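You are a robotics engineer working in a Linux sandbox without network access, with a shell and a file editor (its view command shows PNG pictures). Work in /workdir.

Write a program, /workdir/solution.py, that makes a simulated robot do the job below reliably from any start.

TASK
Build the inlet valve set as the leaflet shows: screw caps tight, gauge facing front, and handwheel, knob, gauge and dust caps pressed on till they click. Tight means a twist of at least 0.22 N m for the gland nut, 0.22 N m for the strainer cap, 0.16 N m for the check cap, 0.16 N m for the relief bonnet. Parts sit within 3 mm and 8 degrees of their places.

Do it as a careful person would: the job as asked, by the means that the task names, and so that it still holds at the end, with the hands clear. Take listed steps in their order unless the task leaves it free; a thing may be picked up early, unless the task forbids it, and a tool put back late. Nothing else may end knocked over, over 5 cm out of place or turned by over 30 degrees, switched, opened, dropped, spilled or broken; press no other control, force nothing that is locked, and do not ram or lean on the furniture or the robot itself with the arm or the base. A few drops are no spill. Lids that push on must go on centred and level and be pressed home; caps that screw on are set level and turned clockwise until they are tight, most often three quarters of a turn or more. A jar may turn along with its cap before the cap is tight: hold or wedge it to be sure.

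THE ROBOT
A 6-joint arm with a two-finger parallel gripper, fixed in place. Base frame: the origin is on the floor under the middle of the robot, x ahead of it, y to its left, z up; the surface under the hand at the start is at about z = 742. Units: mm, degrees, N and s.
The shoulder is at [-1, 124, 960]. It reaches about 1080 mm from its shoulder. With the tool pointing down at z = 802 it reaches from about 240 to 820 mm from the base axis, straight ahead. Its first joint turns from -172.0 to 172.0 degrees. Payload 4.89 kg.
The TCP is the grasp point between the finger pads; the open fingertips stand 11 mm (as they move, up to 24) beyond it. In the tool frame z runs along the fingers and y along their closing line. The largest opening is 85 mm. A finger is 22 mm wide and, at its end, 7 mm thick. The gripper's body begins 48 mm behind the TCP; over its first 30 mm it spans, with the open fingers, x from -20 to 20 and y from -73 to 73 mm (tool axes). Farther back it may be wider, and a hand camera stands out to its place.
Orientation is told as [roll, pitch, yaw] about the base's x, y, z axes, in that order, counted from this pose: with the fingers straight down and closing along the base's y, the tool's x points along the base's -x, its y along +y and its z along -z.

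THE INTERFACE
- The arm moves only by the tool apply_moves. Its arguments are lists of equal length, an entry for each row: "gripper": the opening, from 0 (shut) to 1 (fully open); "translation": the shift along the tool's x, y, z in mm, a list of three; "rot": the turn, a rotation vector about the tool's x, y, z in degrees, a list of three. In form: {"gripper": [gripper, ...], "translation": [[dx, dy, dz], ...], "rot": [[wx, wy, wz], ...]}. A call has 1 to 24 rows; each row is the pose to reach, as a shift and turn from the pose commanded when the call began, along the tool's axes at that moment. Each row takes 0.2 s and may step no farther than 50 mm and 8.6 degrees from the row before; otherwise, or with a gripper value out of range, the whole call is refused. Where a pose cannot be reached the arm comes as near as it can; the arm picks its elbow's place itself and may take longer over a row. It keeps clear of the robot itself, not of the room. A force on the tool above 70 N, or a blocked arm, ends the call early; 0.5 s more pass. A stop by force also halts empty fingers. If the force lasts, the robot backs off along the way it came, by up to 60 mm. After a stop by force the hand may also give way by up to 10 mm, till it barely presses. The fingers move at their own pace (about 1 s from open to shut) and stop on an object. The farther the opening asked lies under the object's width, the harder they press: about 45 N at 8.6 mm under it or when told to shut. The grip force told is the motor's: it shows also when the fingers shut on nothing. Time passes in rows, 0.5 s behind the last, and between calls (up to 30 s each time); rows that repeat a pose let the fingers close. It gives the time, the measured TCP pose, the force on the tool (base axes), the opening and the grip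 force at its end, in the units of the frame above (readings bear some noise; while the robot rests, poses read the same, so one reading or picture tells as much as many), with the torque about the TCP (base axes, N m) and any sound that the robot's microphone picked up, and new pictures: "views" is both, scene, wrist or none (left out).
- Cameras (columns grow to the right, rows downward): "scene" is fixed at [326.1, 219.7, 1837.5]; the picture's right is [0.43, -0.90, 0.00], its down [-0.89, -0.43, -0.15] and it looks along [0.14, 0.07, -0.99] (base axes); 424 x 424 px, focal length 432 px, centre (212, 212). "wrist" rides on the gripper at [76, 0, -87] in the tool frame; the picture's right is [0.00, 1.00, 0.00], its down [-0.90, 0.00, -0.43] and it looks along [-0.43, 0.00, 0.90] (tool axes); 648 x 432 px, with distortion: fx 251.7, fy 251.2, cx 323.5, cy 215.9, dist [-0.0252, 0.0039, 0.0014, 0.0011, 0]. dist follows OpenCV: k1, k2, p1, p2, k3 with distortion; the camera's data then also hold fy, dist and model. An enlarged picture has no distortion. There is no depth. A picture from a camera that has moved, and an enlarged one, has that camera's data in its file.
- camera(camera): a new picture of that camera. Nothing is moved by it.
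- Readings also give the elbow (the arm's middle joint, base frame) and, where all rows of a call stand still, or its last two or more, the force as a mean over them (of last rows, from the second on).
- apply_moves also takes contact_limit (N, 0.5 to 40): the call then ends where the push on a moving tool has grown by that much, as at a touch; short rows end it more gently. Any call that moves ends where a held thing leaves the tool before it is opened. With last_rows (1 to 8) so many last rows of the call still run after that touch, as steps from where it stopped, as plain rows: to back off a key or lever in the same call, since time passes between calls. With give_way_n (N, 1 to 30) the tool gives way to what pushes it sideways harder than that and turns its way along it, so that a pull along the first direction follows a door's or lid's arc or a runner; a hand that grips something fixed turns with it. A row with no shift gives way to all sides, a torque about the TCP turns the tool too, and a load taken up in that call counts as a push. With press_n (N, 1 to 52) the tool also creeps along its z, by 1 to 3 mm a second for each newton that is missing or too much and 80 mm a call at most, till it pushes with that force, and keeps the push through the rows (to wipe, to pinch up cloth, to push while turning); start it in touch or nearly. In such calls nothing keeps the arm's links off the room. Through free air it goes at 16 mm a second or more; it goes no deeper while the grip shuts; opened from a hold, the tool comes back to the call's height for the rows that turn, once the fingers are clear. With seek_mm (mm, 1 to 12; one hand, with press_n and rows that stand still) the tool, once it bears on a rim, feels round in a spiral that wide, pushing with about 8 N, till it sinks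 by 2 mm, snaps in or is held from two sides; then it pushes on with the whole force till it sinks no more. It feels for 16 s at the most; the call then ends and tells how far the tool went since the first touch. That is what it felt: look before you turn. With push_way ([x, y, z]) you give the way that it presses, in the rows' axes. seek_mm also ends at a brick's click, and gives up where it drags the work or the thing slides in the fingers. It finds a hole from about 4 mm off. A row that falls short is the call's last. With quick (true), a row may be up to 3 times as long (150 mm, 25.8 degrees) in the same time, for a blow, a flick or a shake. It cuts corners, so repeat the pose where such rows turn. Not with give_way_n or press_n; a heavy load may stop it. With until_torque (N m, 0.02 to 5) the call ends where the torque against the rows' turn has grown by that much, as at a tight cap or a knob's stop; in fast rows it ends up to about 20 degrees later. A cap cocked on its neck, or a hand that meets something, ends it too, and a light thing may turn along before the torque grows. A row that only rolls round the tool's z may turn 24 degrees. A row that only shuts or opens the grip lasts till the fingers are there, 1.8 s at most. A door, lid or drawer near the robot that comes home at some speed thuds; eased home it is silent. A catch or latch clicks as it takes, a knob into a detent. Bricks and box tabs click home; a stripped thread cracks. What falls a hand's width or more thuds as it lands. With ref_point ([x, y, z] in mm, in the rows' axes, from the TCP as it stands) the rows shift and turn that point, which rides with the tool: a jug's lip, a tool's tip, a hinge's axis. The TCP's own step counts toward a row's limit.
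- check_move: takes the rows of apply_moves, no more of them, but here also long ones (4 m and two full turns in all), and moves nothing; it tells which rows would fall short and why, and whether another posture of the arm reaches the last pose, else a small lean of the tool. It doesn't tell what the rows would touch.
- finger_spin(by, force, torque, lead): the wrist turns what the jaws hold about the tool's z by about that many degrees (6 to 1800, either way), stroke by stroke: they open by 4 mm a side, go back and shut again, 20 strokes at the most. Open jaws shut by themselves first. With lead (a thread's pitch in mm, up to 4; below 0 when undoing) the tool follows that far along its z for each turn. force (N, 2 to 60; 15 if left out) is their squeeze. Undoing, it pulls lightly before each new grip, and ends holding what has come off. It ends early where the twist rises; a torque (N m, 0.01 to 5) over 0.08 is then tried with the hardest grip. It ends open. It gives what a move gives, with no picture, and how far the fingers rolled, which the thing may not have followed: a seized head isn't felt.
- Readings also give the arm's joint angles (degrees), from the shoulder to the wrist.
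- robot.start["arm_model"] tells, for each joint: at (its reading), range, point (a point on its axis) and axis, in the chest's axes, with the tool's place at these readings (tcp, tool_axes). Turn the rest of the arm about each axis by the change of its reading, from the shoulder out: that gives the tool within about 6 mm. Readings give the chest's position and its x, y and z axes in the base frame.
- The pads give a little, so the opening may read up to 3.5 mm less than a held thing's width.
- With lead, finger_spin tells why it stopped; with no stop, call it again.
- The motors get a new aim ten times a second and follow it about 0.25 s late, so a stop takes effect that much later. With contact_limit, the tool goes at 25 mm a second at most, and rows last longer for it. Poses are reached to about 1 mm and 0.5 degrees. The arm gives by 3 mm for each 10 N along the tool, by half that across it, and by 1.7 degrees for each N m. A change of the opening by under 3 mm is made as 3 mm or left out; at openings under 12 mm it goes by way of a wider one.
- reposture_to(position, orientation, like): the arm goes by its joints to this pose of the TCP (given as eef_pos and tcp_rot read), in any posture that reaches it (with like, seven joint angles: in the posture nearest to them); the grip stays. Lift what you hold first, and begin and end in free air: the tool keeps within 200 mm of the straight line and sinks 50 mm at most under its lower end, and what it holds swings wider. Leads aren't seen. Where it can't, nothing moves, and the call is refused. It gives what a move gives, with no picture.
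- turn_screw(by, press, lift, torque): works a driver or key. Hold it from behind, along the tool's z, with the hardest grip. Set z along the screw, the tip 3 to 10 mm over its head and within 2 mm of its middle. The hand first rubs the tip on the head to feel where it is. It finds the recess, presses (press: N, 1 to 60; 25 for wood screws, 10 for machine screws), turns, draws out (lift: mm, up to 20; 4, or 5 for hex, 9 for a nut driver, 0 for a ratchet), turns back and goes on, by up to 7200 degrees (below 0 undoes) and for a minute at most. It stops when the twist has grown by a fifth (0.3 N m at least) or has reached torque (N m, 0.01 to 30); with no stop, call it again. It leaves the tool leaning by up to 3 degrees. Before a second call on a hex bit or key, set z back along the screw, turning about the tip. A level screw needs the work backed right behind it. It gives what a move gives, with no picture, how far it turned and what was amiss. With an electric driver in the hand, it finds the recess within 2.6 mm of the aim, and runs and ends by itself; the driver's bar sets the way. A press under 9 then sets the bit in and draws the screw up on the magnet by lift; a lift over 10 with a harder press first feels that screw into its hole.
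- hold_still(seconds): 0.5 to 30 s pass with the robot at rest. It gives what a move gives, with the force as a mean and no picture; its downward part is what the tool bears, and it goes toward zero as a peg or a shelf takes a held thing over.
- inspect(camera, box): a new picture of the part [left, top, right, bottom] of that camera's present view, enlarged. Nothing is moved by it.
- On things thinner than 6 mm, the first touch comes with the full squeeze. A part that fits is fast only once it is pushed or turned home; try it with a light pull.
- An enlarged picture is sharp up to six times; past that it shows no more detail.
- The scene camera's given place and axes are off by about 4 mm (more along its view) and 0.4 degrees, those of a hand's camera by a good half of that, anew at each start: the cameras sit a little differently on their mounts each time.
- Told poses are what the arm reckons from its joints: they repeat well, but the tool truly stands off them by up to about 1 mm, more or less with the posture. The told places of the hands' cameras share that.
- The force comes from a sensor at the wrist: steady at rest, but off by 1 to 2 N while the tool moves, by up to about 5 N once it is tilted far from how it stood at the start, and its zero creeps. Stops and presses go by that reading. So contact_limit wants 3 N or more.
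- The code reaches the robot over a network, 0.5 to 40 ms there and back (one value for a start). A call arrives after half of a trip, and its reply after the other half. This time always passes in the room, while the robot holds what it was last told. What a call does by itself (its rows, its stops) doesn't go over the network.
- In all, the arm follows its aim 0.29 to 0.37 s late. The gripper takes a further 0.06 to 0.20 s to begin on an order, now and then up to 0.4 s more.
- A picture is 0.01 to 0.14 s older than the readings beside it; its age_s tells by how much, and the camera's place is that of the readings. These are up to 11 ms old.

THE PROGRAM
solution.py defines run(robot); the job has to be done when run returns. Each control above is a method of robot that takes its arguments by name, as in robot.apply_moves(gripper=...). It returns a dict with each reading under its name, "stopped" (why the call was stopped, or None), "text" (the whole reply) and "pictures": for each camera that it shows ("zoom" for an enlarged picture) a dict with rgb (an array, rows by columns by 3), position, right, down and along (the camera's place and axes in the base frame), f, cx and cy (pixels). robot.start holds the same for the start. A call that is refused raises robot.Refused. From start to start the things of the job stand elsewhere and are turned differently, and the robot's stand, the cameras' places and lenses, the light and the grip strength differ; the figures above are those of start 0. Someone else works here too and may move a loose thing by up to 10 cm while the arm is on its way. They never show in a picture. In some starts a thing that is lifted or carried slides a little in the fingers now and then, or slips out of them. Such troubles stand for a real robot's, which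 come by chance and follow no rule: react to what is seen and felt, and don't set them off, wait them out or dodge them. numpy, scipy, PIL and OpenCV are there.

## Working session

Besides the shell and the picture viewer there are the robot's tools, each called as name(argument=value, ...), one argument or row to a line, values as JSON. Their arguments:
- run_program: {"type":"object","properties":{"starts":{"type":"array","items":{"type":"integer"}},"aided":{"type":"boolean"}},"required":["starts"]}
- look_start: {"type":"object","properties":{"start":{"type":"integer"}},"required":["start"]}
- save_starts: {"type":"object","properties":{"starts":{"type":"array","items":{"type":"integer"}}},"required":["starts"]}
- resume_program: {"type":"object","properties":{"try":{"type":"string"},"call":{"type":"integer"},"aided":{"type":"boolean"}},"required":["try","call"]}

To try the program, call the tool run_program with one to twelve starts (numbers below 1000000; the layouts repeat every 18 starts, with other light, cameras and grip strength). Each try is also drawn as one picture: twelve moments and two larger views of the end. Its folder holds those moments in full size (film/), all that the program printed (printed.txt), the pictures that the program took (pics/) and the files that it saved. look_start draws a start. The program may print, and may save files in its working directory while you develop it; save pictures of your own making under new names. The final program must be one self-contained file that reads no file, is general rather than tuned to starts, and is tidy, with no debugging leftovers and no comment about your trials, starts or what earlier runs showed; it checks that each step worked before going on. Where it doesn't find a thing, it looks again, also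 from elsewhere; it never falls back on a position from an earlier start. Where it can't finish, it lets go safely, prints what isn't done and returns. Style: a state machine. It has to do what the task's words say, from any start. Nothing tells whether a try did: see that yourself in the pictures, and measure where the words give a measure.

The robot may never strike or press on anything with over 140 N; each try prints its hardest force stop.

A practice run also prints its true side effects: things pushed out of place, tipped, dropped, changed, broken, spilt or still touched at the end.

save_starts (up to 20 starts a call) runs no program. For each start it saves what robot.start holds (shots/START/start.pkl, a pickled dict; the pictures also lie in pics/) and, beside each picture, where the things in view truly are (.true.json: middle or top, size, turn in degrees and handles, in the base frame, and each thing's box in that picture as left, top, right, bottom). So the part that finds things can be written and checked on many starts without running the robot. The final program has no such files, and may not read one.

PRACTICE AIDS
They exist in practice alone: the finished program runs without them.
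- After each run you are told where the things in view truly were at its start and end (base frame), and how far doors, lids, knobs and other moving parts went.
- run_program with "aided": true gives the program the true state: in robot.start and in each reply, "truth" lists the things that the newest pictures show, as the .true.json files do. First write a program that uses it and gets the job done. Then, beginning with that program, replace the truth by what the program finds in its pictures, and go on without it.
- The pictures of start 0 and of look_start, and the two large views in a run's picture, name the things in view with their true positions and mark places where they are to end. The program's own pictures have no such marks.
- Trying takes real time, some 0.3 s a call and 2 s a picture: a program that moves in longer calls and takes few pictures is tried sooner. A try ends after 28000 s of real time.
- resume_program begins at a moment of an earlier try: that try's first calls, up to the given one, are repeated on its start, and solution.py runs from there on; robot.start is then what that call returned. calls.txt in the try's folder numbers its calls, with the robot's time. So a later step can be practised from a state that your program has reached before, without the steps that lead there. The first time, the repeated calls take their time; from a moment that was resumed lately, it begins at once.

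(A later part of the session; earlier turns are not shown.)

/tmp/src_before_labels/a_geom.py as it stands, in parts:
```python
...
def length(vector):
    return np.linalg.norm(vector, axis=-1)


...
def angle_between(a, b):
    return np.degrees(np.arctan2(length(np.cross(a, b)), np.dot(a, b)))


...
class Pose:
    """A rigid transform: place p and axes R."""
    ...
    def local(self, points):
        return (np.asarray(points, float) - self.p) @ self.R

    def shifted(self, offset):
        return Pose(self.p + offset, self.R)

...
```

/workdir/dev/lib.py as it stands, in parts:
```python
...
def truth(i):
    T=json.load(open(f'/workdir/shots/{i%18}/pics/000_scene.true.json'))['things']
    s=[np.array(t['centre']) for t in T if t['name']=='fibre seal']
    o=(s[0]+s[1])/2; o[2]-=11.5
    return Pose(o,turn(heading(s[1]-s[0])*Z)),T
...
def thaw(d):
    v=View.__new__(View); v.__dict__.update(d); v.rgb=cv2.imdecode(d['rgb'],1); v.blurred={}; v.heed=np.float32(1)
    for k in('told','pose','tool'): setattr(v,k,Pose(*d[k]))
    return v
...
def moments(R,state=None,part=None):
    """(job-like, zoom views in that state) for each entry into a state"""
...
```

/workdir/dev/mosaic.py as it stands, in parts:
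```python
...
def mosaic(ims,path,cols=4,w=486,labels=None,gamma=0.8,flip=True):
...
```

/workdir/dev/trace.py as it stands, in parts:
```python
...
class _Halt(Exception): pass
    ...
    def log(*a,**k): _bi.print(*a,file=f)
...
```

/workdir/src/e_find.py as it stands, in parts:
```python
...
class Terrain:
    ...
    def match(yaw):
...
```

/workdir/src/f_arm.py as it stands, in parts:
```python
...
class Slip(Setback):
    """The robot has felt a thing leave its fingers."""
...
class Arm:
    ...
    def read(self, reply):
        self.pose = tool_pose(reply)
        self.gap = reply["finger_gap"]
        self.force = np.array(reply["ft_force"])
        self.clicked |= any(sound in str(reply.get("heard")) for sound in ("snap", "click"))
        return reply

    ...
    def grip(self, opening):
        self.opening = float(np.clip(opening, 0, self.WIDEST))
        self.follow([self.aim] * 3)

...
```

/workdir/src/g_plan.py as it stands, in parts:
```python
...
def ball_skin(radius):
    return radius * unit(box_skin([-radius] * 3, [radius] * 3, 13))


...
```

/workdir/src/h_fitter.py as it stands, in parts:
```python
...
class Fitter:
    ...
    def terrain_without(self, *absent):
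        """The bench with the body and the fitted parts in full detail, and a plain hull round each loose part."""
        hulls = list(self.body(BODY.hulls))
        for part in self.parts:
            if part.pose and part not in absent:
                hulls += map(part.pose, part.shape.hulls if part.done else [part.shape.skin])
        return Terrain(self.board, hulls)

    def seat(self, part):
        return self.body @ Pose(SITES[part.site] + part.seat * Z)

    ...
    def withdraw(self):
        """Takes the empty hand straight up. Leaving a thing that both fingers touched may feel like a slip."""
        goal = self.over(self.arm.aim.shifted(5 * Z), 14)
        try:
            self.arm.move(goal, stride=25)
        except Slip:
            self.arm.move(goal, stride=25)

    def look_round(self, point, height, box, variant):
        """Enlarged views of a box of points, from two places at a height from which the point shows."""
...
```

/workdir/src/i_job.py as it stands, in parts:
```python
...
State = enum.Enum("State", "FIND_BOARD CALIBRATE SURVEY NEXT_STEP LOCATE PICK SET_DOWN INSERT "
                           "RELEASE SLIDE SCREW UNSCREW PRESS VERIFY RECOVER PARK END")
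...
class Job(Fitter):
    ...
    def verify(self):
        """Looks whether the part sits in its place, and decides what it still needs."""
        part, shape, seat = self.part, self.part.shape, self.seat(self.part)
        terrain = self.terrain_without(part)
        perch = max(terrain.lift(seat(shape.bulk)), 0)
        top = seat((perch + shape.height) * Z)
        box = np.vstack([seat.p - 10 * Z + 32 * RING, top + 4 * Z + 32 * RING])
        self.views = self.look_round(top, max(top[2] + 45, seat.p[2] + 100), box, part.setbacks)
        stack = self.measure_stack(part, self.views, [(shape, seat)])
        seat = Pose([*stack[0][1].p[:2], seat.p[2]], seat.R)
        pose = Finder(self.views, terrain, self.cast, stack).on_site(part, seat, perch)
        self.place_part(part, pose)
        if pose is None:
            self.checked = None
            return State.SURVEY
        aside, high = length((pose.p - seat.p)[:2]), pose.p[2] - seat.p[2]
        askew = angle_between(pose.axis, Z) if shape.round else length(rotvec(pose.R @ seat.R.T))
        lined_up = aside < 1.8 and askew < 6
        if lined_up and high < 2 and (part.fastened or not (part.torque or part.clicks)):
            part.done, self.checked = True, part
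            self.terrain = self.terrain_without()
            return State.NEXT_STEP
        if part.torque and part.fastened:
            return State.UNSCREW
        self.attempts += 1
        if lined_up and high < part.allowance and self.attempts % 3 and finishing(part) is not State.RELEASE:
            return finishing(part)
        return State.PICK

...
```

run_program(
  starts=[200,202,203,206,209,210,211,212],
)

```text
start 200: the program ran to its end; ended at 1254 s after 588 calls; force stops 0; side effects: none; picture: runs/022_start200/film.png
truly, at the start (base frame, mm): seat bush middle [341.0, 452.0, 758.0], turned -120.0 degrees; tap spindle middle [339.0, 233.0, 776.0], turned -71.0 degrees; strainer basket middle [666.0, 202.0, 779.0], turned -162.0 degrees; fibre seal middle [452.0, 159.0, 773.0], turned -77.0 degrees; fibre seal middle [496.0, -36.0, 773.0], turned -77.0 degrees; check poppet middle [506.0, 341.0, 779.0], turned 92.0 degrees; check spring middle [475.0, 283.0, 776.0], turned -16.0 degrees; relief piston middle [458.0, -108.0, 788.0], turned -52.0 degrees; relief spring middle [432.0, -163.0, 766.0], turned 33.0 degrees; spring collar middle [665.0, -106.0, 775.0], turned -77.0 degrees; gland nut middle [389.0, 131.0, 776.0], turned -46.0 degrees; tap handwheel middle [545.0, 431.0, 769.0], turned -77.0 degrees; strainer cap middle [561.0, 363.0, 780.0], turned -77.0 degrees; check cap middle [474.0, 62.0, 781.0], turned -77.0 degrees; relief bonnet middle [515.0, -94.0, 779.0], turned 163.0 degrees; test knob middle [549.0, -275.0, 770.0], turned -77.0 degrees
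truly, at the end (base frame, mm): fibre seal middle [654.0, -33.0, 830.0], turned -122.0 degrees; gland nut middle [597.0, 224.0, 828.0], turned -60.0 degrees; tap handwheel middle [597.0, 225.0, 869.0], turned -77.0 degrees; strainer cap middle [611.0, 160.0, 832.0], turned -80.0 degrees; check cap middle [626.0, 95.0, 833.0], turned -72.0 degrees; relief bonnet middle [640.0, 31.0, 845.0], turned 65.0 degrees; test knob middle [640.0, 31.0, 877.0], turned -78.0 degrees; pressure gauge middle [655.0, -34.0, 858.0], turned -77.0 degrees; dust cap middle [559.0, 182.0, 813.0], turned -143.0 degrees; dust cap middle [603.0, -11.0, 813.0], turned -80.0 degrees; valve body middle [614.0, 93.0, 795.0], turned -77.0 degrees; valve kit board middle [567.0, 82.0, 765.0], turned -77.0 degrees; valve set leaflet middle [903.0, 30.0, 883.0], turned -80.0 degrees
The valve set is built.

start 202: the program ran to its end; ended at 1344 s after 626 calls; force stops 0; side effects: none; picture: runs/022_start202/film.png
truly, at the start (base frame, mm): seat bush middle [361.0, 509.0, 752.0], turned -96.0 degrees; tap spindle middle [485.0, 516.0, 770.0], turned -36.0 degrees; strainer basket middle [550.0, 552.0, 761.0], turned 68.0 degrees; fibre seal middle [531.0, 390.0, 756.0], turned -53.0 degrees; fibre seal middle [651.0, 229.0, 756.0], turned -53.0 degrees; check poppet middle [530.0, 329.0, 761.0], turned -87.0 degrees; check spring middle [509.0, 473.0, 758.0], turned -169.0 degrees; relief piston middle [740.0, -45.0, 758.0], turned -166.0 degrees; relief spring middle [744.0, 198.0, 761.0], turned 161.0 degrees; spring collar middle [834.0, 235.0, 757.0], turned -53.0 degrees; gland nut middle [431.0, 371.0, 752.0], turned 18.0 degrees; tap handwheel middle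 [505.0, 676.0, 751.0], turned -53.0 degrees; strainer cap middle [547.0, 619.0, 763.0], turned -53.0 degrees; check cap middle [603.0, 289.0, 764.0], turned -134.0 degrees; relief bonnet middle [880.0, 61.0, 759.0], turned -53.0 degrees; test knob middle [798.0, 33.0, 752.0], turned -53.0 degrees
truly, at the end (base frame, mm): fibre seal middle [795.0, 296.0, 813.0], turned -53.0 degrees; gland nut middle [637.0, 508.0, 810.0], turned 16.0 degrees; tap handwheel middle [637.0, 508.0, 851.0], turned -53.0 degrees; strainer cap middle [677.0, 455.0, 815.0], turned -59.0 degrees; check cap middle [716.0, 402.0, 816.0], turned -133.0 degrees; relief bonnet middle [756.0, 349.0, 828.0], turned 126.0 degrees; test knob middle [756.0, 349.0, 859.0], turned -53.0 degrees; pressure gauge middle [795.0, 296.0, 840.0], turned -53.0 degrees; dust cap middle [620.0, 454.0, 796.0], turned -39.0 degrees; dust cap middle [739.0, 295.0, 796.0], turned -53.0 degrees; valve body middle [707.0, 395.0, 777.0], turned -53.0 degrees; valve kit board middle [668.0, 366.0, 747.0], turned -53.0 degrees; valve set leaflet middle [939.0, 511.0, 865.0], turned -48.0 degrees
The valve set is built.

start 203: the program ran to its end; ended at 1386 s after 641 calls; force stops 0; side effects: none; picture: runs/022_start203/film.png
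truly, at the start (base frame, mm): seat bush middle [420.0, 267.0, 763.0], turned 145.0 degrees; tap spindle middle [216.0, 397.0, 769.0], turned 1.0 degrees; strainer basket middle [386.0, 441.0, 772.0], turned 166.0 degrees; fibre seal middle [381.0, 384.0, 766.0], turned -38.0 degrees; fibre seal middle [539.0, 262.0, 766.0], turned -38.0 degrees; check poppet middle [415.0, 355.0, 772.0], turned 151.0 degrees; check spring middle [418.0, 413.0, 769.0], turned -42.0 degrees; relief piston middle [655.0, 92.0, 781.0], turned 126.0 degrees; relief spring middle [503.0, 236.0, 771.0], turned -64.0 degrees; spring collar middle [714.0, 316.0, 768.0], turned -38.0 degrees; gland nut middle [102.0, 492.0, 762.0], turned 143.0 degrees; tap handwheel middle [279.0, 653.0, 762.0], turned -38.0 degrees; strainer cap middle [335.0, 610.0, 773.0], turned -38.0 degrees; check cap middle [460.0, 323.0, 774.0], turned -38.0 degrees; relief bonnet middle [759.0, 192.0, 772.0], turned -35.0 degrees; test knob middle [725.0, 93.0, 763.0], turned -2.0 degrees
truly, at the end (base frame, mm): fibre seal middle [659.0, 365.0, 823.0], turned -38.0 degrees; gland nut middle [452.0, 527.0, 820.0], turned 161.0 degrees; tap handwheel middle [451.0, 527.0, 862.0], turned -38.0 degrees; strainer cap middle [504.0, 486.0, 825.0], turned -33.0 degrees; check cap middle [556.0, 446.0, 826.0], turned -33.0 degrees; relief bonnet middle [608.0, 405.0, 838.0], turned -73.0 degrees; test knob middle [608.0, 405.0, 869.0], turned -6.0 degrees; pressure gauge middle [660.0, 365.0, 850.0], turned -38.0 degrees; dust cap middle [449.0, 470.0, 806.0], turned -23.0 degrees; dust cap middle [606.0, 349.0, 806.0], turned -38.0 degrees; valve body middle [548.0, 436.0, 788.0], turned -38.0 degrees; valve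 kit board middle [518.0, 398.0, 758.0], turned -38.0 degrees; valve set leaflet middle [699.0, 680.0, 875.0], turned -39.0 degrees
The valve set is built.

start 206: the program ran to its end; ended at 1332 s after 610 calls; force stops 0; side effects: none; picture: runs/022_start206/film.png
truly, at the start (base frame, mm): seat bush middle [261.0, 430.0, 754.0], turned -3.0 degrees; tap spindle middle [226.0, 664.0, 742.0], turned 176.0 degrees; strainer basket middle [622.0, 398.0, 763.0], turned -77.0 degrees; fibre seal middle [354.0, 341.0, 757.0], turned -53.0 degrees; fibre seal middle [475.0, 182.0, 757.0], turned -53.0 degrees; check poppet middle [129.0, 547.0, 751.0], turned 86.0 degrees; check spring middle [429.0, 331.0, 760.0], turned 93.0 degrees; relief piston middle [425.0, 110.0, 760.0], turned -45.0 degrees; relief spring middle [625.0, 53.0, 762.0], turned -146.0 degrees; spring collar middle [658.0, 190.0, 759.0], turned -53.0 degrees; gland nut middle [179.0, 506.0, 760.0], turned 171.0 degrees; tap handwheel middle [324.0, 627.0, 753.0], turned -53.0 degrees; strainer cap middle [376.0, 552.0, 764.0], turned 8.0 degrees; check cap middle [414.0, 262.0, 765.0], turned -53.0 degrees; relief bonnet middle [388.0, 169.0, 758.0], turned -143.0 degrees; test knob middle [624.0, -12.0, 754.0], turned -53.0 degrees
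truly, at the end (base frame, mm): fibre seal middle [618.0, 251.0, 814.0], turned -53.0 degrees; gland nut middle [458.0, 461.0, 811.0], turned 167.0 degrees; tap handwheel middle [458.0, 461.0, 853.0], turned -53.0 degrees; strainer cap middle [498.0, 409.0, 816.0], turned 2.0 degrees; check cap middle [538.0, 356.0, 817.0], turned -47.0 degrees; relief bonnet middle [578.0, 304.0, 829.0], turned 99.0 degrees; test knob middle [578.0, 304.0, 860.0], turned -53.0 degrees; pressure gauge middle [618.0, 251.0, 841.0], turned -52.0 degrees; dust cap middle [441.0, 407.0, 797.0], turned -172.0 degrees; dust cap middle [562.0, 250.0, 797.0], turned -53.0 degrees; valve body middle [528.0, 349.0, 779.0], turned -53.0 degrees; valve kit board middle [490.0, 319.0, 749.0], turned -53.0 degrees; valve set leaflet middle [807.0, 452.0, 866.0], turned -55.0 degrees
The valve set is built.

start 209: the program ran to its end; ended at 1402 s after 635 calls; force stops 0; side effects: none; picture: runs/022_start209/film.png
truly, at the start (base frame, mm): seat bush middle [363.0, 256.0, 748.0], turned -43.0 degrees; tap spindle middle [96.0, 476.0, 778.0], turned 138.0 degrees; strainer basket middle [357.0, 444.0, 769.0], turned 9.0 degrees; fibre seal middle [353.0, 366.0, 763.0], turned -36.0 degrees; fibre seal middle [516.0, 249.0, 763.0], turned -36.0 degrees; check poppet middle [270.0, 550.0, 769.0], turned -140.0 degrees; check spring middle [511.0, 517.0, 766.0], turned 153.0 degrees; relief piston middle [775.0, 20.0, 747.0], turned -122.0 degrees; relief spring middle [472.0, 254.0, 768.0], turned -85.0 degrees; spring collar middle [689.0, 309.0, 765.0], turned -36.0 degrees; gland nut middle [157.0, 448.0, 766.0], turned -124.0 degrees; tap handwheel middle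 [242.0, 630.0, 759.0], turned -36.0 degrees; strainer cap middle [299.0, 589.0, 770.0], turned -36.0 degrees; check cap middle [435.0, 307.0, 771.0], turned -36.0 degrees; relief bonnet middle [735.0, 261.0, 769.0], turned -59.0 degrees; test knob middle [717.0, 119.0, 760.0], turned -72.0 degrees
truly, at the end (base frame, mm): fibre seal middle [632.0, 356.0, 820.0], turned -6.0 degrees; gland nut middle [418.0, 510.0, 817.0], turned -137.0 degrees; tap handwheel middle [418.0, 510.0, 859.0], turned -36.0 degrees; strainer cap middle [472.0, 472.0, 822.0], turned -37.0 degrees; check cap middle [525.0, 433.0, 823.0], turned -31.0 degrees; relief bonnet middle [579.0, 395.0, 835.0], turned 109.0 degrees; test knob middle [579.0, 395.0, 866.0], turned -68.0 degrees; pressure gauge middle [632.0, 356.0, 847.0], turned -36.0 degrees; dust cap middle [418.0, 454.0, 803.0], turned -5.0 degrees; dust cap middle [579.0, 338.0, 803.0], turned 83.0 degrees; valve body middle [518.0, 423.0, 785.0], turned -36.0 degrees; valve kit board middle [490.0, 384.0, 755.0], turned -36.0 degrees; valve set leaflet middle [717.0, 633.0, 872.0], turned -37.0 degrees
The valve set is built.

start 210: the program ran to its end; ended at 1435 s after 669 calls; force stops 0; side effects: none; picture: runs/022_start210/film.png
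truly, at the start (base frame, mm): seat bush middle [130.0, 616.0, 757.0], turned -4.0 degrees; tap spindle middle [234.0, 406.0, 763.0], turned -124.0 degrees; strainer basket middle [451.0, 637.0, 766.0], turned -49.0 degrees; fibre seal middle [328.0, 448.0, 760.0], turned -33.0 degrees; fibre seal middle [497.0, 340.0, 760.0], turned -33.0 degrees; check poppet middle [37.0, 502.0, 745.0], turned 143.0 degrees; check spring middle [391.0, 448.0, 763.0], turned 92.0 degrees; relief piston middle [625.0, 118.0, 744.0], turned 150.0 degrees; relief spring middle [734.0, 267.0, 765.0], turned -100.0 degrees; spring collar middle [666.0, 409.0, 762.0], turned -33.0 degrees; gland nut middle [173.0, 496.0, 763.0], turned -142.0 degrees; tap handwheel middle [203.0, 706.0, 756.0], turned -33.0 degrees; strainer cap middle [262.0, 669.0, 767.0], turned -33.0 degrees; check cap middle [413.0, 394.0, 768.0], turned -33.0 degrees; relief bonnet middle [484.0, 209.0, 755.0], turned -117.0 degrees; test knob middle [703.0, 207.0, 757.0], turned -33.0 degrees
truly, at the end (base frame, mm): fibre seal middle [608.0, 453.0, 817.0], turned -33.0 degrees; gland nut middle [386.0, 596.0, 815.0], turned -161.0 degrees; tap handwheel middle [386.0, 597.0, 856.0], turned -33.0 degrees; strainer cap middle [441.0, 560.0, 819.0], turned -35.0 degrees; check cap middle [497.0, 525.0, 820.0], turned -27.0 degrees; relief bonnet middle [552.0, 489.0, 832.0], turned -149.0 degrees; test knob middle [552.0, 489.0, 863.0], turned -63.0 degrees; pressure gauge middle [608.0, 453.0, 845.0], turned -33.0 degrees; dust cap middle [389.0, 539.0, 800.0], turned -18.0 degrees; dust cap middle [555.0, 432.0, 800.0], turned 4.0 degrees; valve body middle [490.0, 515.0, 782.0], turned -33.0 degrees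; valve kit board middle [464.0, 474.0, 752.0], turned -33.0 degrees; valve set leaflet middle [681.0, 710.0, 870.0], turned -38.0 degrees
seat bush, PICK: the part has moved
The valve set is built.

start 211: the program ran to its end; ended at 1406 s after 638 calls; force stops 0; side effects: none; picture: runs/022_start211/film.png
truly, at the start (base frame, mm): seat bush middle [342.0, 337.0, 766.0], turned 75.0 degrees; tap spindle middle [224.0, 501.0, 755.0], turned 20.0 degrees; strainer basket middle [631.0, 390.0, 775.0], turned 87.0 degrees; fibre seal middle [448.0, 245.0, 770.0], turned -59.0 degrees; fibre seal middle [550.0, 73.0, 770.0], turned -59.0 degrees; check poppet middle [341.0, 238.0, 763.0], turned 53.0 degrees; check spring middle [549.0, 219.0, 772.0], turned 31.0 degrees; relief piston middle [470.0, -17.0, 754.0], turned -66.0 degrees; relief spring middle [552.0, -105.0, 754.0], turned 122.0 degrees; spring collar middle [733.0, 60.0, 771.0], turned -59.0 degrees; gland nut middle [268.0, 374.0, 766.0], turned 84.0 degrees; tap handwheel middle [451.0, 532.0, 765.0], turned -59.0 degrees; strainer cap middle [487.0, 472.0, 777.0], turned -59.0 degrees; check cap middle [485.0, 168.0, 777.0], turned 86.0 degrees; relief bonnet middle [711.0, -9.0, 776.0], turned -145.0 degrees; test knob middle [676.0, -137.0, 766.0], turned -59.0 degrees
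truly, at the end (base frame, mm): fibre seal middle [700.0, 125.0, 827.0], turned -59.0 degrees; gland nut middle [565.0, 352.0, 824.0], turned 79.0 degrees; tap handwheel middle [566.0, 352.0, 865.0], turned -59.0 degrees; strainer cap middle [599.0, 295.0, 828.0], turned -62.0 degrees; check cap middle [633.0, 239.0, 829.0], turned 86.0 degrees; relief bonnet middle [667.0, 182.0, 842.0], turned -136.0 degrees; test knob middle [667.0, 182.0, 873.0], turned -59.0 degrees; pressure gauge middle [700.0, 125.0, 854.0], turned -59.0 degrees; dust cap middle [543.0, 300.0, 809.0], turned -44.0 degrees; dust cap middle [644.0, 130.0, 809.0], turned -117.0 degrees; valve body middle [623.0, 232.0, 791.0], turned -59.0 degrees; valve kit board middle [581.0, 208.0, 761.0], turned -59.0 degrees; valve set leaflet middle [806.0, 435.0, 879.0], turned -59.0 degrees
The valve set is built.

start 212: the program ran to its end; ended at 1580 s after 767 calls; force stops 0; side effects: none; picture: runs/022_start212/film.png
truly, at the start (base frame, mm): seat bush middle [276.0, 475.0, 743.0], turned 165.0 degrees; tap spindle middle [482.0, 481.0, 773.0], turned -84.0 degrees; strainer basket middle [637.0, 311.0, 764.0], turned -36.0 degrees; fibre seal middle [535.0, 341.0, 758.0], turned -49.0 degrees; fibre seal middle [666.0, 190.0, 758.0], turned -49.0 degrees; check poppet middle [445.0, 457.0, 764.0], turned 99.0 degrees; check spring middle [821.0, 360.0, 761.0], turned 72.0 degrees; relief piston middle [609.0, 75.0, 742.0], turned -50.0 degrees; relief spring middle [633.0, 154.0, 763.0], turned 127.0 degrees; spring collar middle [848.0, 210.0, 760.0], turned -49.0 degrees; gland nut middle [496.0, 283.0, 761.0], turned -102.0 degrees; tap handwheel middle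 [486.0, 624.0, 754.0], turned -49.0 degrees; strainer cap middle [532.0, 571.0, 765.0], turned -49.0 degrees; check cap middle [600.0, 266.0, 766.0], turned -49.0 degrees; relief bonnet middle [731.0, -17.0, 759.0], turned -19.0 degrees; test knob middle [828.0, 6.0, 755.0], turned -49.0 degrees
truly, at the end (base frame, mm): fibre seal middle [805.0, 269.0, 815.0], turned -49.0 degrees; gland nut middle [631.0, 468.0, 812.0], turned -119.0 degrees; tap handwheel middle [631.0, 467.0, 854.0], turned -49.0 degrees; strainer cap middle [674.0, 418.0, 817.0], turned -54.0 degrees; check cap middle [717.0, 368.0, 818.0], turned -44.0 degrees; relief bonnet middle [761.0, 319.0, 830.0], turned 9.0 degrees; test knob middle [761.0, 319.0, 861.0], turned -49.0 degrees; pressure gauge middle [804.0, 269.0, 842.0], turned -49.0 degrees; dust cap middle [618.0, 412.0, 798.0], turned -34.0 degrees; dust cap middle [748.0, 264.0, 798.0], turned 90.0 degrees; valve body middle [708.0, 360.0, 780.0], turned -49.0 degrees; valve kit board middle [672.0, 328.0, 750.0], turned -49.0 degrees; valve set leaflet middle [990.0, 429.0, 867.0], turned -54.0 degrees
relief spring, INSERT: the part slipped out of the fingers
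spring collar, INSERT: the part slipped out of the fingers
The valve set is built.
```

```bash
cd /workdir && cat > dev/t_margin.py <<'E'
from dev.lib import *
import os,re,collections
D=collections.defaultdict(lambda:collections.defaultdict(list)); heard=collections.Counter(); ev=[]
for run in sorted(os.path.basename(d) for a in sys.argv[1:] for d in glob.glob('/workdir/runs/'+a+'*')):
    txt=open(f'/workdir/runs/{run}/trace.txt').read().split('\n== ')
    for a,b in zip(txt[1:],txt[2:]):
        m=re.match(r'(\w+) (.*?) #(\d+)',a); st,name,n=m.groups(); nxt=b.split()[0]
        if st=='LOCATE' and nxt!='RECOVER': D[name]['locate'].append(float(re.search(r'cands \[.*?\] ([\d.]+)',a)[1]))
        if st=='PICK' and nxt!='RECOVER': D[name]['mark'].append(float(re.search(r'mark ([-\d.]+)',a)[1]))
        if st=='VERIFY' and nxt=='NEXT_STEP':
            p=[float(x) for x in re.findall(r'presence ([-\d.]+)',a)]; D[name]['pres'].append(max([p[0]+.1]+p[1:]))
        if 'seek_mm' in a: ev.append(f'{run[4:]} seek {name} #{n}')
        if st=='VERIFY' and nxt!='NEXT_STEP': ev.append(f'{run[4:]} verify {name} #{n} ->{nxt}')
        if st=='PRESS' and a.count('contact_limit'): ev.append(f'{run[4:]} second press {name}')
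    R=Run(run); M=list(moments(R))
    for j in M:
        L=[l for l in R.log if j.n<l[0]<=j.n1 and l[1] not in('inspect','camera')]
        for l in L:
            if l[3].get('heard'): heard[j.state,str(l[3]['heard'])[:40].split(' at ')[0]]+=1
            D[j.part.name]['F'].append(length(np.array(l[3]['ft_force'])))
        if j.state=='NEXT_STEP' and j.part.pose and length(j.part.pose.p-j.seat(j.part).p)<10:
            d=j.part.pose.p-j.seat(j.part).p; D[j.part.name]['aside'].append(length(d[:2])); D[j.part.name]['high'].append(d[2]); D[j.part.name]['tilt'].append(angle_between(j.part.pose.axis,Z))
for n,d in D.items(): print('%-16s'%n,' '.join('%s %.2f..%.2f'%(k,min(v),max(v)) if k in('locate','mark','pres','high') else '%s %.1f'%(k,max(v)) for k,v in d.items()))
print(heard); print('; '.join(ev))
E
./py dev/t_margin.py 021 022 | cut -c1-2500
```

```text
seat bush        locate 1.94..2.19 mark 1.94..2.22 pres 1.12..1.45 F 4.8 aside 1.0 high -0.48..0.43 tilt 0.4
strainer basket  locate 1.72..1.95 mark 1.78..2.02 pres 1.06..1.23 F 4.5 aside 0.9 high -0.44..0.55 tilt 0.5
check poppet     locate 2.00..2.11 mark 2.09..2.22 pres 1.59..1.71 F 4.9 aside 0.9 high -0.36..0.64 tilt 0.4
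relief piston    locate 1.81..2.17 mark 1.70..2.29 pres 1.58..1.76 F 4.5 aside 0.9 high -0.42..0.65 tilt 0.3
tap spindle      locate 1.86..2.17 mark 1.91..2.26 pres 1.05..1.26 F 3.9 aside 1.4 high -0.65..0.60 tilt 0.5
filter seal      locate 2.07..2.26 mark 2.13..2.25 pres 1.10..1.54 F 17.4 aside 1.8 high -0.67..1.14 tilt 3.5
gauge seal       locate 2.10..2.21 mark 2.15..2.23 pres 1.46..1.63 F 3.9 aside 1.3 high -0.90..-0.08 tilt 0.5
check spring     locate 1.66..1.92 mark 1.62..1.90 pres 0.88..0.98 F 4.8 aside 1.2 high -0.32..0.53 tilt 0.3
relief spring    locate 1.65..2.14 mark 1.68..2.12 pres 0.85..1.16 F 3.6 aside 1.1 high -0.28..0.68 tilt 1.0
spring collar    locate 2.09..2.24 mark 2.18..2.22 pres 1.04..1.17 F 4.3 aside 1.2 high -0.74..0.67 tilt 0.3
gland nut        locate 1.97..2.18 mark 2.08..2.27 pres 1.13..1.32 F 9.0 aside 0.7 high -0.35..0.92 tilt 0.5
strainer cap     locate 1.92..2.09 mark 2.05..2.20 pres 1.32..1.54 F 10.0 aside 0.6 high -0.10..0.60 tilt 0.7
check cap        locate 1.80..2.12 mark 1.78..2.21 pres 1.55..1.66 F 8.9 aside 0.7 high -0.01..1.05 tilt 0.6
relief bonnet    locate 1.80..2.13 mark 1.71..2.16 pres 1.03..1.23 F 16.0 aside 0.8 high 0.02..0.66 tilt 0.3
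handwheel        locate 2.11..2.32 mark 2.28..2.34 pres 1.55..1.83 F 33.3 aside 1.9 high 0.21..1.00 tilt 1.5
test knob        locate 2.12..2.28 mark 2.26..2.35 pres 1.56..1.73 F 42.0 aside 0.9 high -0.43..0.44 tilt 0.5
pressure gauge   locate 2.04..2.15 mark 1.58..2.07 pres 1.40..1.48 F 37.2 aside 0.8 high -0.72..0.19 tilt 0.3
blue dust cap    locate 2.07..2.18 mark 2.15..2.24 pres 1.45..1.66 F 29.5 aside 1.0 high -1.32..-0.10 tilt 0.3
red dust cap     locate 2.11..2.21 mark 2.13..2.20 pres 1.53..1.66 F 27.6 aside 1.1 high -1.30..-0.41 tilt 0.5
Counter({('PRESS', 'snap'): 80})
start108 second press test knob; start109 second press red dust cap; start111 second press test knob; start111 second press pressure gauge; start114 second press handwheel; start118 seek relief bonnet #429; start118 seek relief bonnet #441; start118 seek relief bonnet #454; start118 seek relief bonnet #469; start118 verify relief bonnet #486 ->PICK; start118 verify relief bonnet #500 ->SCREW; start124 seek gland nut #451; start203 second press test knob; start203 second press pressure gauge; start212 verify spring collar #385 ->SURVEY
```

```bash
cd /workdir && cat > /tmp/e.py <<'E'
from dev.edit import *
sub('i_','''        lined_up = aside < 1.8 and askew < 6
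''','''        lined_up = (aside < 3 and askew < 8) if part.fastened else (aside < 1.8 and askew < 6)
''')
E
./py /tmp/e.py; cat > dev/hook_plate.py <<'E'
_S={}
_GREY=('seat bush','strainer basket','check poppet','check spring','strainer cap','check cap')
def _HOOK(job,st):
    arm=job.arm; part=job.part
    if not _S:
        rng=np.random.default_rng(int(abs(job.robot.start['pictures']['scene']['position'][0])*10))
        _S['todo']={n:rng.uniform(38,62) for n in _GREY}
        old=job.carry_to_body
        def carry(goal):
            y=_S['todo'].pop(job.part.name,None)
            if not y: return old(goal)
            old(goal.shifted(-(y+job.body.local(goal.p)[1])*job.board.R[:,1]-25*Z))
            o=arm.opening; arm.grip(arm.gap+8); arm.grip(o); raise Slip('EXP dropped')
        job.carry_to_body=carry
    if st is State.LOCATE and 'cut' not in _S:
        _S['cut']=1
        for p in job.parts:
            if p.name not in _GREY: p.done=p.fastened=True; p.site='inlet'
    if st is State.RECOVER and part.setbacks>4:
        print('EXP GIVE UP',part.name)
        t=job.robot.truth[part.name][0]; c=np.array(t['centre']); log('EXP true',job.body.local(c),t.get('tilt'))
        job.load=None; job.withdraw()
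        try: job.look_round(c,c[2]+135,c+ball_skin(part.shape.bound+22),0)
        except Setback: pass
        part.pose=Pose(c-part.shape.middle); part.done=part.fastened=True; part.site='inlet'
        if part.name=='check poppet': job.parts[7].done=job.parts[7].fastened=True; job.parts[7].site='inlet'
        job.terrain=job.terrain_without()
        return State.NEXT_STEP
E
./build hook=dev/hook_plate.py
```

```text
(no output)
```

run_program(
  starts=[1,7,9,15,16,17],
  aided=true,
)

```text
start 1: the program ran to its end; ended at 1291 s after 1044 calls; force stops 0; side effects: none; picture: runs/023_start1/film.png
truly, at the start (base frame, mm): seat bush middle [492.0, 191.0, 753.0], turned -60.0 degrees; tap spindle middle [451.0, 299.0, 771.0], turned 68.0 degrees; strainer basket middle [463.0, 362.0, 762.0], turned -48.0 degrees; fibre seal middle [505.0, 282.0, 757.0], turned -53.0 degrees; fibre seal middle [624.0, 122.0, 757.0], turned -53.0 degrees; check poppet middle [458.0, 254.0, 762.0], turned -116.0 degrees; check spring middle [654.0, 473.0, 759.0], turned -77.0 degrees; relief piston middle [593.0, 158.0, 771.0], turned -129.0 degrees; relief spring middle [553.0, 124.0, 762.0], turned -80.0 degrees; spring collar middle [807.0, 127.0, 758.0], turned -53.0 degrees; gland nut middle [319.0, 465.0, 759.0], turned -95.0 degrees; tap handwheel middle [478.0, 568.0, 752.0], turned -53.0 degrees; strainer cap middle [520.0, 512.0, 764.0], turned -53.0 degrees; check cap middle [539.0, 219.0, 764.0], turned -130.0 degrees; relief bonnet middle [596.0, -139.0, 751.0], turned -70.0 degrees; test knob middle [771.0, -74.0, 753.0], turned -53.0 degrees
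truly, at the end (base frame, mm): seat bush middle [610.0, 401.0, 801.0], turned 9.0 degrees; tap spindle middle [451.0, 299.0, 771.0], turned 68.0 degrees; strainer basket middle [605.0, 304.0, 760.0], turned -3.0 degrees; fibre seal middle [505.0, 282.0, 757.0], turned -53.0 degrees; fibre seal middle [624.0, 122.0, 757.0], turned -53.0 degrees; check poppet middle [689.0, 295.0, 810.0], turned -170.0 degrees; relief piston middle [593.0, 158.0, 771.0], turned -129.0 degrees; relief spring middle [553.0, 124.0, 762.0], turned -80.0 degrees; spring collar middle [807.0, 127.0, 758.0], turned -53.0 degrees; gland nut middle [319.0, 465.0, 759.0], turned -95.0 degrees; tap handwheel middle [478.0, 568.0, 752.0], turned -53.0 degrees; strainer cap middle [625.0, 244.0, 764.0], turned 71.0 degrees; check cap middle [653.0, 272.0, 769.0], turned 137.0 degrees; relief bonnet middle [596.0, -139.0, 751.0], turned -70.0 degrees; test knob middle [771.0, -74.0, 753.0], turned -53.0 degrees; pressure gauge middle [891.0, 15.0, 788.0], turned -53.0 degrees
seat bush, INSERT: EXP dropped
strainer basket, INSERT: EXP dropped
strainer basket, SURVEY: the part is nowhere in sight
strainer basket, SURVEY: the part is nowhere in sight
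strainer basket, SURVEY: the part is nowhere in sight
strainer basket, SURVEY: the part is nowhere in sight
EXP GIVE UP strainer basket
check poppet, INSERT: EXP dropped
check poppet, SET_DOWN: the part slipped out of the fingers
check spring, INSERT: EXP dropped
check spring, LOCATE: the part isn't where it was last seen
check spring, LOCATE: the part isn't where it was last seen
check spring, LOCATE: the part isn't where it was last seen
check spring, LOCATE: the part isn't where it was last seen
EXP GIVE UP check spring
strainer cap, INSERT: EXP dropped
strainer cap, LOCATE: the part isn't where it was last seen
strainer cap, LOCATE: the part isn't where it was last seen
strainer cap, LOCATE: the part isn't where it was last seen
strainer cap, LOCATE: the part isn't where it was last seen
EXP GIVE UP strainer cap
check cap, INSERT: EXP dropped
check cap, SURVEY: the part is nowhere in sight
check cap, SURVEY: the part is nowhere in sight
check cap, SURVEY: the part is nowhere in sight
check cap, SURVEY: the part is nowhere in sight
EXP GIVE UP check cap
The valve set is built.

start 7: the program ran to its end; ended at 1338 s after 925 calls; force stops 0; side effects: none; picture: runs/023_start7/film.png
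truly, at the start (base frame, mm): seat bush middle [101.0, 478.0, 765.0], turned 44.0 degrees; tap spindle middle [90.0, 632.0, 783.0], turned -60.0 degrees; strainer basket middle [333.0, 409.0, 774.0], turned -131.0 degrees; fibre seal middle [260.0, 406.0, 768.0], turned -40.0 degrees; fibre seal middle [413.0, 276.0, 768.0], turned -40.0 degrees; check poppet middle [172.0, 350.0, 762.0], turned 159.0 degrees; relief piston middle [420.0, 329.0, 783.0], turned 132.0 degrees; relief spring middle [467.0, 189.0, 773.0], turned -161.0 degrees; spring collar middle [590.0, 323.0, 770.0], turned -40.0 degrees; gland nut middle [156.0, 531.0, 771.0], turned -159.0 degrees; tap handwheel middle [171.0, 679.0, 764.0], turned -40.0 degrees; strainer cap middle [231.0, 612.0, 775.0], turned -82.0 degrees; check cap middle [321.0, 345.0, 776.0], turned 125.0 degrees; relief bonnet middle [602.0, 265.0, 774.0], turned 68.0 degrees; test knob middle [599.0, 118.0, 765.0], turned -40.0 degrees; pressure gauge middle [696.0, 232.0, 799.0], turned -40.0 degrees
truly, at the end (base frame, mm): seat bush middle [336.0, 544.0, 813.0], turned 57.0 degrees; tap spindle middle [90.0, 632.0, 783.0], turned -60.0 degrees; strainer basket middle [363.0, 482.0, 772.0], turned -132.0 degrees; fibre seal middle [260.0, 406.0, 768.0], turned -40.0 degrees; fibre seal middle [413.0, 276.0, 768.0], turned -40.0 degrees; check spring middle [387.0, 362.0, 763.0], turned 27.0 degrees; relief piston middle [421.0, 329.0, 783.0], turned 131.0 degrees; relief spring middle [467.0, 189.0, 773.0], turned -161.0 degrees; spring collar middle [590.0, 323.0, 770.0], turned -40.0 degrees; gland nut middle [156.0, 531.0, 771.0], turned -159.0 degrees; tap handwheel middle [171.0, 679.0, 764.0], turned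 -40.0 degrees; strainer cap middle [395.0, 325.0, 777.0], turned -178.0 degrees; check cap middle [437.0, 459.0, 828.0], turned -142.0 degrees; relief bonnet middle [602.0, 265.0, 774.0], turned 68.0 degrees; test knob middle [599.0, 118.0, 765.0], turned -40.0 degrees; pressure gauge middle [696.0, 232.0, 799.0], turned -40.0 degrees
seat bush, INSERT: EXP dropped
strainer basket, INSERT: EXP dropped
strainer basket, SURVEY: the part is nowhere in sight
strainer basket, SURVEY: the part is nowhere in sight
strainer basket, SURVEY: the part is nowhere in sight
strainer basket, SURVEY: the part is nowhere in sight
EXP GIVE UP strainer basket
check poppet, INSERT: EXP dropped
check spring, INSERT: EXP dropped
check spring, LOCATE: the part isn't where it was last seen
check spring, LOCATE: the part isn't where it was last seen
check spring, SURVEY: the part is nowhere in sight
check spring, SURVEY: the part is nowhere in sight
EXP GIVE UP check spring
strainer cap, INSERT: EXP dropped
strainer cap, LOCATE: the part isn't where it was last seen
strainer cap, LOCATE: the part isn't where it was last seen
strainer cap, SURVEY: the part is nowhere in sight
strainer cap, LOCATE: the part isn't where it was last seen
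EXP GIVE UP strainer cap
check cap, INSERT: EXP dropped
The valve set is built.

start 9: the program ran to its end; ended at 1358 s after 888 calls; force stops 0; side effects: none; picture: runs/023_start9/film.png
truly, at the start (base frame, mm): seat bush middle [410.0, 366.0, 759.0], turned -10.0 degrees; tap spindle middle [369.0, 401.0, 777.0], turned 128.0 degrees; strainer basket middle [759.0, 366.0, 768.0], turned 89.0 degrees; fibre seal middle [498.0, 335.0, 762.0], turned -54.0 degrees; fibre seal middle [614.0, 172.0, 762.0], turned -54.0 degrees; check poppet middle [475.0, 508.0, 768.0], turned -70.0 degrees; check spring middle [613.0, 276.0, 765.0], turned -144.0 degrees; relief piston middle [747.0, 113.0, 777.0], turned -62.0 degrees; relief spring middle [646.0, 232.0, 767.0], turned -70.0 degrees; spring collar middle [798.0, 174.0, 764.0], turned -54.0 degrees; gland nut middle [414.0, 508.0, 765.0], turned -60.0 degrees; tap handwheel middle [458.0, 627.0, 758.0], turned -176.0 degrees; strainer cap middle [518.0, 564.0, 769.0], turned -54.0 degrees; check cap middle [556.0, 254.0, 770.0], turned -54.0 degrees; relief bonnet middle [662.0, 18.0, 768.0], turned 47.0 degrees; test knob middle [757.0, -27.0, 759.0], turned -54.0 degrees
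truly, at the end (base frame, mm): seat bush middle [605.0, 451.0, 807.0], turned 64.0 degrees; tap spindle middle [369.0, 401.0, 777.0], turned 128.0 degrees; strainer basket middle [555.0, 366.0, 761.0], turned 123.0 degrees; fibre seal middle [498.0, 335.0, 762.0], turned -54.0 degrees; fibre seal middle [614.0, 172.0, 762.0], turned -54.0 degrees; check spring middle [638.0, 313.0, 770.0], turned -149.0 degrees; relief piston middle [747.0, 113.0, 777.0], turned -62.0 degrees; relief spring middle [646.0, 232.0, 767.0], turned -70.0 degrees; spring collar middle [798.0, 175.0, 764.0], turned -54.0 degrees; gland nut middle [414.0, 508.0, 765.0], turned -60.0 degrees; tap handwheel middle [458.0, 627.0, 758.0], turned -176.0 degrees; strainer cap middle [643.0, 398.0, 821.0], turned -72.0 degrees; check cap middle [682.0, 344.0, 822.0], turned -49.0 degrees; relief bonnet middle [662.0, 18.0, 768.0], turned 47.0 degrees; test knob middle [757.0, -27.0, 759.0], turned -54.0 degrees; pressure gauge middle [879.0, 61.0, 793.0], turned -54.0 degrees
seat bush, INSERT: EXP dropped
seat bush, PICK: no hold brings the part any further
strainer basket, INSERT: EXP dropped
strainer basket, SURVEY: the part is nowhere in sight
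strainer basket, SURVEY: the part is nowhere in sight
strainer basket, SURVEY: the part is nowhere in sight
strainer basket, SURVEY: the part is nowhere in sight
EXP GIVE UP strainer basket
check poppet, INSERT: EXP dropped
check poppet, PICK: the part has moved
check spring, INSERT: EXP dropped
check spring, SURVEY: the part is nowhere in sight
check spring, LOCATE: the part isn't where it was last seen
check spring, LOCATE: the part isn't where it was last seen
check spring, SURVEY: the part is nowhere in sight
EXP GIVE UP check spring
strainer cap, INSERT: EXP dropped
check cap, INSERT: EXP dropped
The valve set is built.

start 15: the program ran to its end; ended at 1189 s after 799 calls; force stops 0; side effects: none; picture: runs/023_start15/film.png
truly, at the start (base frame, mm): seat bush middle [248.0, 557.0, 766.0], turned -169.0 degrees; tap spindle middle [179.0, 540.0, 784.0], turned 176.0 degrees; strainer basket middle [375.0, 509.0, 775.0], turned 21.0 degrees; fibre seal middle [365.0, 440.0, 770.0], turned -44.0 degrees; fibre seal middle [508.0, 300.0, 770.0], turned -44.0 degrees; check poppet middle [204.0, 730.0, 756.0], turned -137.0 degrees; check spring middle [394.0, 621.0, 772.0], turned -44.0 degrees; relief piston middle [416.0, 253.0, 772.0], turned -175.0 degrees; relief spring middle [650.0, 309.0, 775.0], turned -130.0 degrees; spring collar middle [688.0, 334.0, 771.0], turned -44.0 degrees; gland nut middle [336.0, 347.0, 767.0], turned -2.0 degrees; tap handwheel middle [294.0, 719.0, 765.0], turned -44.0 degrees; strainer cap middle [358.0, 655.0, 777.0], turned -162.0 degrees; check cap middle [396.0, 392.0, 778.0], turned 113.0 degrees; relief bonnet middle [529.0, 231.0, 776.0], turned 170.0 degrees; test knob middle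 [683.0, 129.0, 766.0], turned -44.0 degrees
truly, at the end (base frame, mm): seat bush middle [414.0, 536.0, 771.0], turned -161.0 degrees; tap spindle middle [179.0, 540.0, 784.0], turned 176.0 degrees; strainer basket middle [457.0, 486.0, 780.0], turned 19.0 degrees; fibre seal middle [365.0, 440.0, 770.0], turned -44.0 degrees; fibre seal middle [508.0, 300.0, 770.0], turned -44.0 degrees; check poppet middle [512.0, 448.0, 780.0], turned 11.0 degrees; check spring middle [394.0, 621.0, 772.0], turned -44.0 degrees; relief piston middle [416.0, 253.0, 772.0], turned -175.0 degrees; relief spring middle [650.0, 309.0, 775.0], turned -130.0 degrees; spring collar middle [688.0, 334.0, 771.0], turned -44.0 degrees; gland nut middle [335.0, 347.0, 767.0], turned -2.0 degrees; tap handwheel middle [294.0, 719.0, 765.0], turned -44.0 degrees; strainer cap middle [497.0, 527.0, 828.0], turned 154.0 degrees; check cap middle [544.0, 481.0, 830.0], turned 114.0 degrees; relief bonnet middle [529.0, 231.0, 776.0], turned 170.0 degrees; test knob middle [683.0, 129.0, 766.0], turned -44.0 degrees
seat bush, INSERT: EXP dropped
seat bush, SURVEY: the part is nowhere in sight
seat bush, SURVEY: the part is nowhere in sight
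seat bush, SURVEY: the part is nowhere in sight
seat bush, SURVEY: the part is nowhere in sight
EXP GIVE UP seat bush
strainer basket, INSERT: EXP dropped
strainer basket, SURVEY: the part is nowhere in sight
strainer basket, SURVEY: the part is nowhere in sight
strainer basket, SURVEY: the part is nowhere in sight
strainer basket, SURVEY: the part is nowhere in sight
EXP GIVE UP strainer basket
check poppet, INSERT: EXP dropped
check poppet, SURVEY: the part is nowhere in sight
check poppet, SURVEY: the part is nowhere in sight
check poppet, SURVEY: the part is nowhere in sight
check poppet, SURVEY: the part is nowhere in sight
EXP GIVE UP check poppet
strainer cap, INSERT: EXP dropped
check cap, INSERT: EXP dropped
The valve set is built.

start 16: the program ran to its end; ended at 1364 s after 1007 calls; force stops 0; side effects: none; picture: runs/023_start16/film.png
truly, at the start (base frame, mm): seat bush middle [268.0, 464.0, 748.0], turned 142.0 degrees; tap spindle middle [325.0, 664.0, 778.0], turned 87.0 degrees; strainer basket middle [505.0, 691.0, 769.0], turned -18.0 degrees; fibre seal middle [419.0, 454.0, 764.0], turned -41.0 degrees; fibre seal middle [569.0, 322.0, 764.0], turned -41.0 degrees; check poppet middle [189.0, 645.0, 757.0], turned -117.0 degrees; check spring middle [462.0, 682.0, 766.0], turned -48.0 degrees; relief piston middle [466.0, 299.0, 766.0], turned 132.0 degrees; relief spring middle [726.0, 99.0, 769.0], turned -164.0 degrees; spring collar middle [747.0, 365.0, 765.0], turned -41.0 degrees; gland nut middle [226.0, 582.0, 767.0], turned 79.0 degrees; tap handwheel middle [334.0, 728.0, 759.0], turned -41.0 degrees; strainer cap middle [386.0, 682.0, 771.0], turned -41.0 degrees; check cap middle [504.0, 369.0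, 772.0], turned -131.0 degrees; relief bonnet middle [565.0, 125.0, 758.0], turned 61.0 degrees; test knob middle [753.0, 160.0, 760.0], turned -41.0 degrees
truly, at the end (base frame, mm): seat bush middle [464.0, 554.0, 765.0], turned 131.0 degrees; tap spindle middle [325.0, 664.0, 778.0], turned 87.0 degrees; strainer basket middle [547.0, 548.0, 817.0], turned -61.0 degrees; fibre seal middle [419.0, 454.0, 764.0], turned -41.0 degrees; fibre seal middle [569.0, 322.0, 764.0], turned -41.0 degrees; check spring middle [557.0, 425.0, 759.0], turned 46.0 degrees; relief piston middle [466.0, 299.0, 766.0], turned 132.0 degrees; relief spring middle [726.0, 99.0, 769.0], turned -164.0 degrees; spring collar middle [747.0, 365.0, 765.0], turned -41.0 degrees; gland nut middle [226.0, 582.0, 767.0], turned 79.0 degrees; tap handwheel middle [334.0, 728.0, 759.0], turned -41.0 degrees; strainer cap middle [542.0, 454.0, 774.0], turned -95.0 degrees; check cap middle [596.0, 504.0, 824.0], turned 16.0 degrees; relief bonnet middle [565.0, 125.0, 758.0], turned 61.0 degrees; test knob middle [753.0, 160.0, 760.0], turned -41.0 degrees; pressure gauge middle [852.0, 273.0, 795.0], turned -41.0 degrees
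seat bush, INSERT: EXP dropped
seat bush, SURVEY: the part is nowhere in sight
seat bush, LOCATE: the part isn't where it was last seen
seat bush, SURVEY: the part is nowhere in sight
seat bush, SURVEY: the part is nowhere in sight
EXP GIVE UP seat bush
strainer basket, INSERT: EXP dropped
strainer basket, SURVEY: the part is nowhere in sight
strainer basket, SURVEY: the part is nowhere in sight
check poppet, INSERT: EXP dropped
check spring, INSERT: EXP dropped
check spring, LOCATE: the part isn't where it was last seen
check spring, SURVEY: the part is nowhere in sight
check spring, LOCATE: the part isn't where it was last seen
check spring, SURVEY: the part is nowhere in sight
EXP GIVE UP check spring
strainer cap, INSERT: EXP dropped
strainer cap, LOCATE: the part isn't where it was last seen
strainer cap, LOCATE: the part isn't where it was last seen
strainer cap, LOCATE: the part isn't where it was last seen
strainer cap, LOCATE: the part isn't where it was last seen
EXP GIVE UP strainer cap
check cap, INSERT: EXP dropped
The valve set is built.

start 17: the program ran to its end; ended at 1232 s after 836 calls; force stops 0; side effects: none; picture: runs/023_start17/film.png
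truly, at the start (base frame, mm): seat bush middle [461.0, 232.0, 752.0], turned 45.0 degrees; tap spindle middle [396.0, 433.0, 782.0], turned 175.0 degrees; strainer basket middle [581.0, 278.0, 773.0], turned 29.0 degrees; fibre seal middle [529.0, 303.0, 767.0], turned -59.0 degrees; fibre seal middle [631.0, 131.0, 767.0], turned -59.0 degrees; check poppet middle [466.0, 311.0, 773.0], turned -155.0 degrees; check spring middle [572.0, 362.0, 770.0], turned 107.0 degrees; relief piston middle [631.0, 47.0, 782.0], turned 65.0 degrees; relief spring middle [642.0, -63.0, 760.0], turned -160.0 degrees; spring collar middle [814.0, 117.0, 769.0], turned -59.0 degrees; gland nut middle [377.0, 492.0, 770.0], turned -90.0 degrees; tap handwheel middle [529.0, 602.0, 763.0], turned -55.0 degrees; strainer cap middle [569.0, 530.0, 774.0], turned -59.0 degrees; check cap middle [574.0, 196.0, 775.0], turned -78.0 degrees; relief bonnet middle [720.0, -136.0, 770.0], turned -59.0 degrees; test knob middle [756.0, -80.0, 764.0], turned -59.0 degrees
truly, at the end (base frame, mm): seat bush middle [608.0, 377.0, 769.0], turned 38.0 degrees; tap spindle middle [396.0, 433.0, 782.0], turned 175.0 degrees; strainer basket middle [627.0, 326.0, 778.0], turned 35.0 degrees; fibre seal middle [529.0, 303.0, 767.0], turned -59.0 degrees; fibre seal middle [631.0, 131.0, 767.0], turned -59.0 degrees; check poppet middle [650.0, 312.0, 778.0], turned 61.0 degrees; check spring middle [572.0, 362.0, 770.0], turned 107.0 degrees; relief piston middle [631.0, 47.0, 782.0], turned 65.0 degrees; relief spring middle [642.0, -63.0, 760.0], turned -160.0 degrees; spring collar middle [814.0, 117.0, 769.0], turned -59.0 degrees; gland nut middle [377.0, 492.0, 770.0], turned -90.0 degrees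; tap handwheel middle [529.0, 602.0, 763.0], turned -55.0 degrees; strainer cap middle [679.0, 353.0, 826.0], turned -101.0 degrees; check cap middle [713.0, 296.0, 827.0], turned -25.0 degrees; relief bonnet middle [720.0, -136.0, 770.0], turned -59.0 degrees; test knob middle [757.0, -80.0, 764.0], turned -59.0 degrees
seat bush, INSERT: EXP dropped
seat bush, SURVEY: the part is nowhere in sight
seat bush, SURVEY: the part is nowhere in sight
seat bush, SURVEY: the part is nowhere in sight
seat bush, SURVEY: the part is nowhere in sight
EXP GIVE UP seat bush
strainer basket, INSERT: EXP dropped
strainer basket, SURVEY: the part is nowhere in sight
strainer basket, SURVEY: the part is nowhere in sight
strainer basket, SURVEY: the part is nowhere in sight
strainer basket, SURVEY: the part is nowhere in sight
EXP GIVE UP strainer basket
check poppet, INSERT: EXP dropped
check poppet, SURVEY: the part is nowhere in sight
check poppet, SURVEY: the part is nowhere in sight
check poppet, SURVEY: the part is nowhere in sight
check poppet, SURVEY: the part is nowhere in sight
EXP GIVE UP check poppet
strainer cap, INSERT: EXP dropped
strainer cap, SURVEY: the part is nowhere in sight
check cap, INSERT: EXP dropped
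The valve set is built.
```

```bash
cd /workdir && cat > dev/cases.py <<'E'
from dev.lib import *
import os
def cases():
    for run in sorted(os.path.basename(d) for d in glob.glob('/workdir/runs/023*')):
        R=Run(run); M=list(moments(R))
        for j in M:
            if j.state=='RECOVER' and j.part.setbacks>4 and len(j.ns)==2:
                T=[t for l in R.log if l[0]<=j.n1 for t in l[3].get('truth') or [] if t['name']==j.part.name][-1]
                j.c=np.array(T['centre']); j.T=T; j.R=R; j.run=run
                j.surv=[m for m in M if m.state=='SURVEY' and m.part.name==j.part.name and m.surveys>0]; j.first=[m for m in M if m.state=='SURVEY'][0]
                yield j
def panos(R,m): return [thaw(n[2]) for n in R.notes if n[0]=='pano' and m.n<n[1]<=m.n1]
E
cat > dev/t_x.py <<'E'
from dev.cases import *
ims=[];L=[]
for j in cases():
    V=j.get(); print(j.run,j.part.name,np.round(j.body.local(j.c)),j.T.get('tilt'))
    ims+=[v.rgb for v in V]; L+=[j.run[9:]]*2
mosaic(ims,'/tmp/v/x.png',8,200,L)
E
./py dev/t_x.py
```

```text
023_start1 strainer basket [-64. -51.  22.] 0
023_start1 check spring [ -1. -39.  19.] 0
023_start1 strainer cap [  0. -79.  20.] 173
023_start1 check cap [ -3. -42.  24.] 0
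023_start15 seat bush [-131.  -51.   13.] 0
023_start15 strainer basket [-65. -57.  22.] 0
023_start15 check poppet [  1. -46.  22.] 0
023_start16 seat bush [-132.  -50.   12.] 0
023_start16 check spring [  0. -53.  18.] 0
023_start16 strainer cap [ -7. -72.  21.] 166
023_start17 seat bush [-123.  -49.   13.] 0
023_start17 strainer basket [-66. -58.  22.] 0
023_start17 check poppet [ -1. -41.  22.] 0
023_start7 strainer basket [-64. -41.  21.] 0
023_start7 check spring [ 22. -56.  10.] 90
023_start7 strainer cap [-15. -42.  24.] 109
023_start9 strainer basket [-66. -50.  22.] 0
023_start9 check spring [ -1. -54.  19.] 0
```

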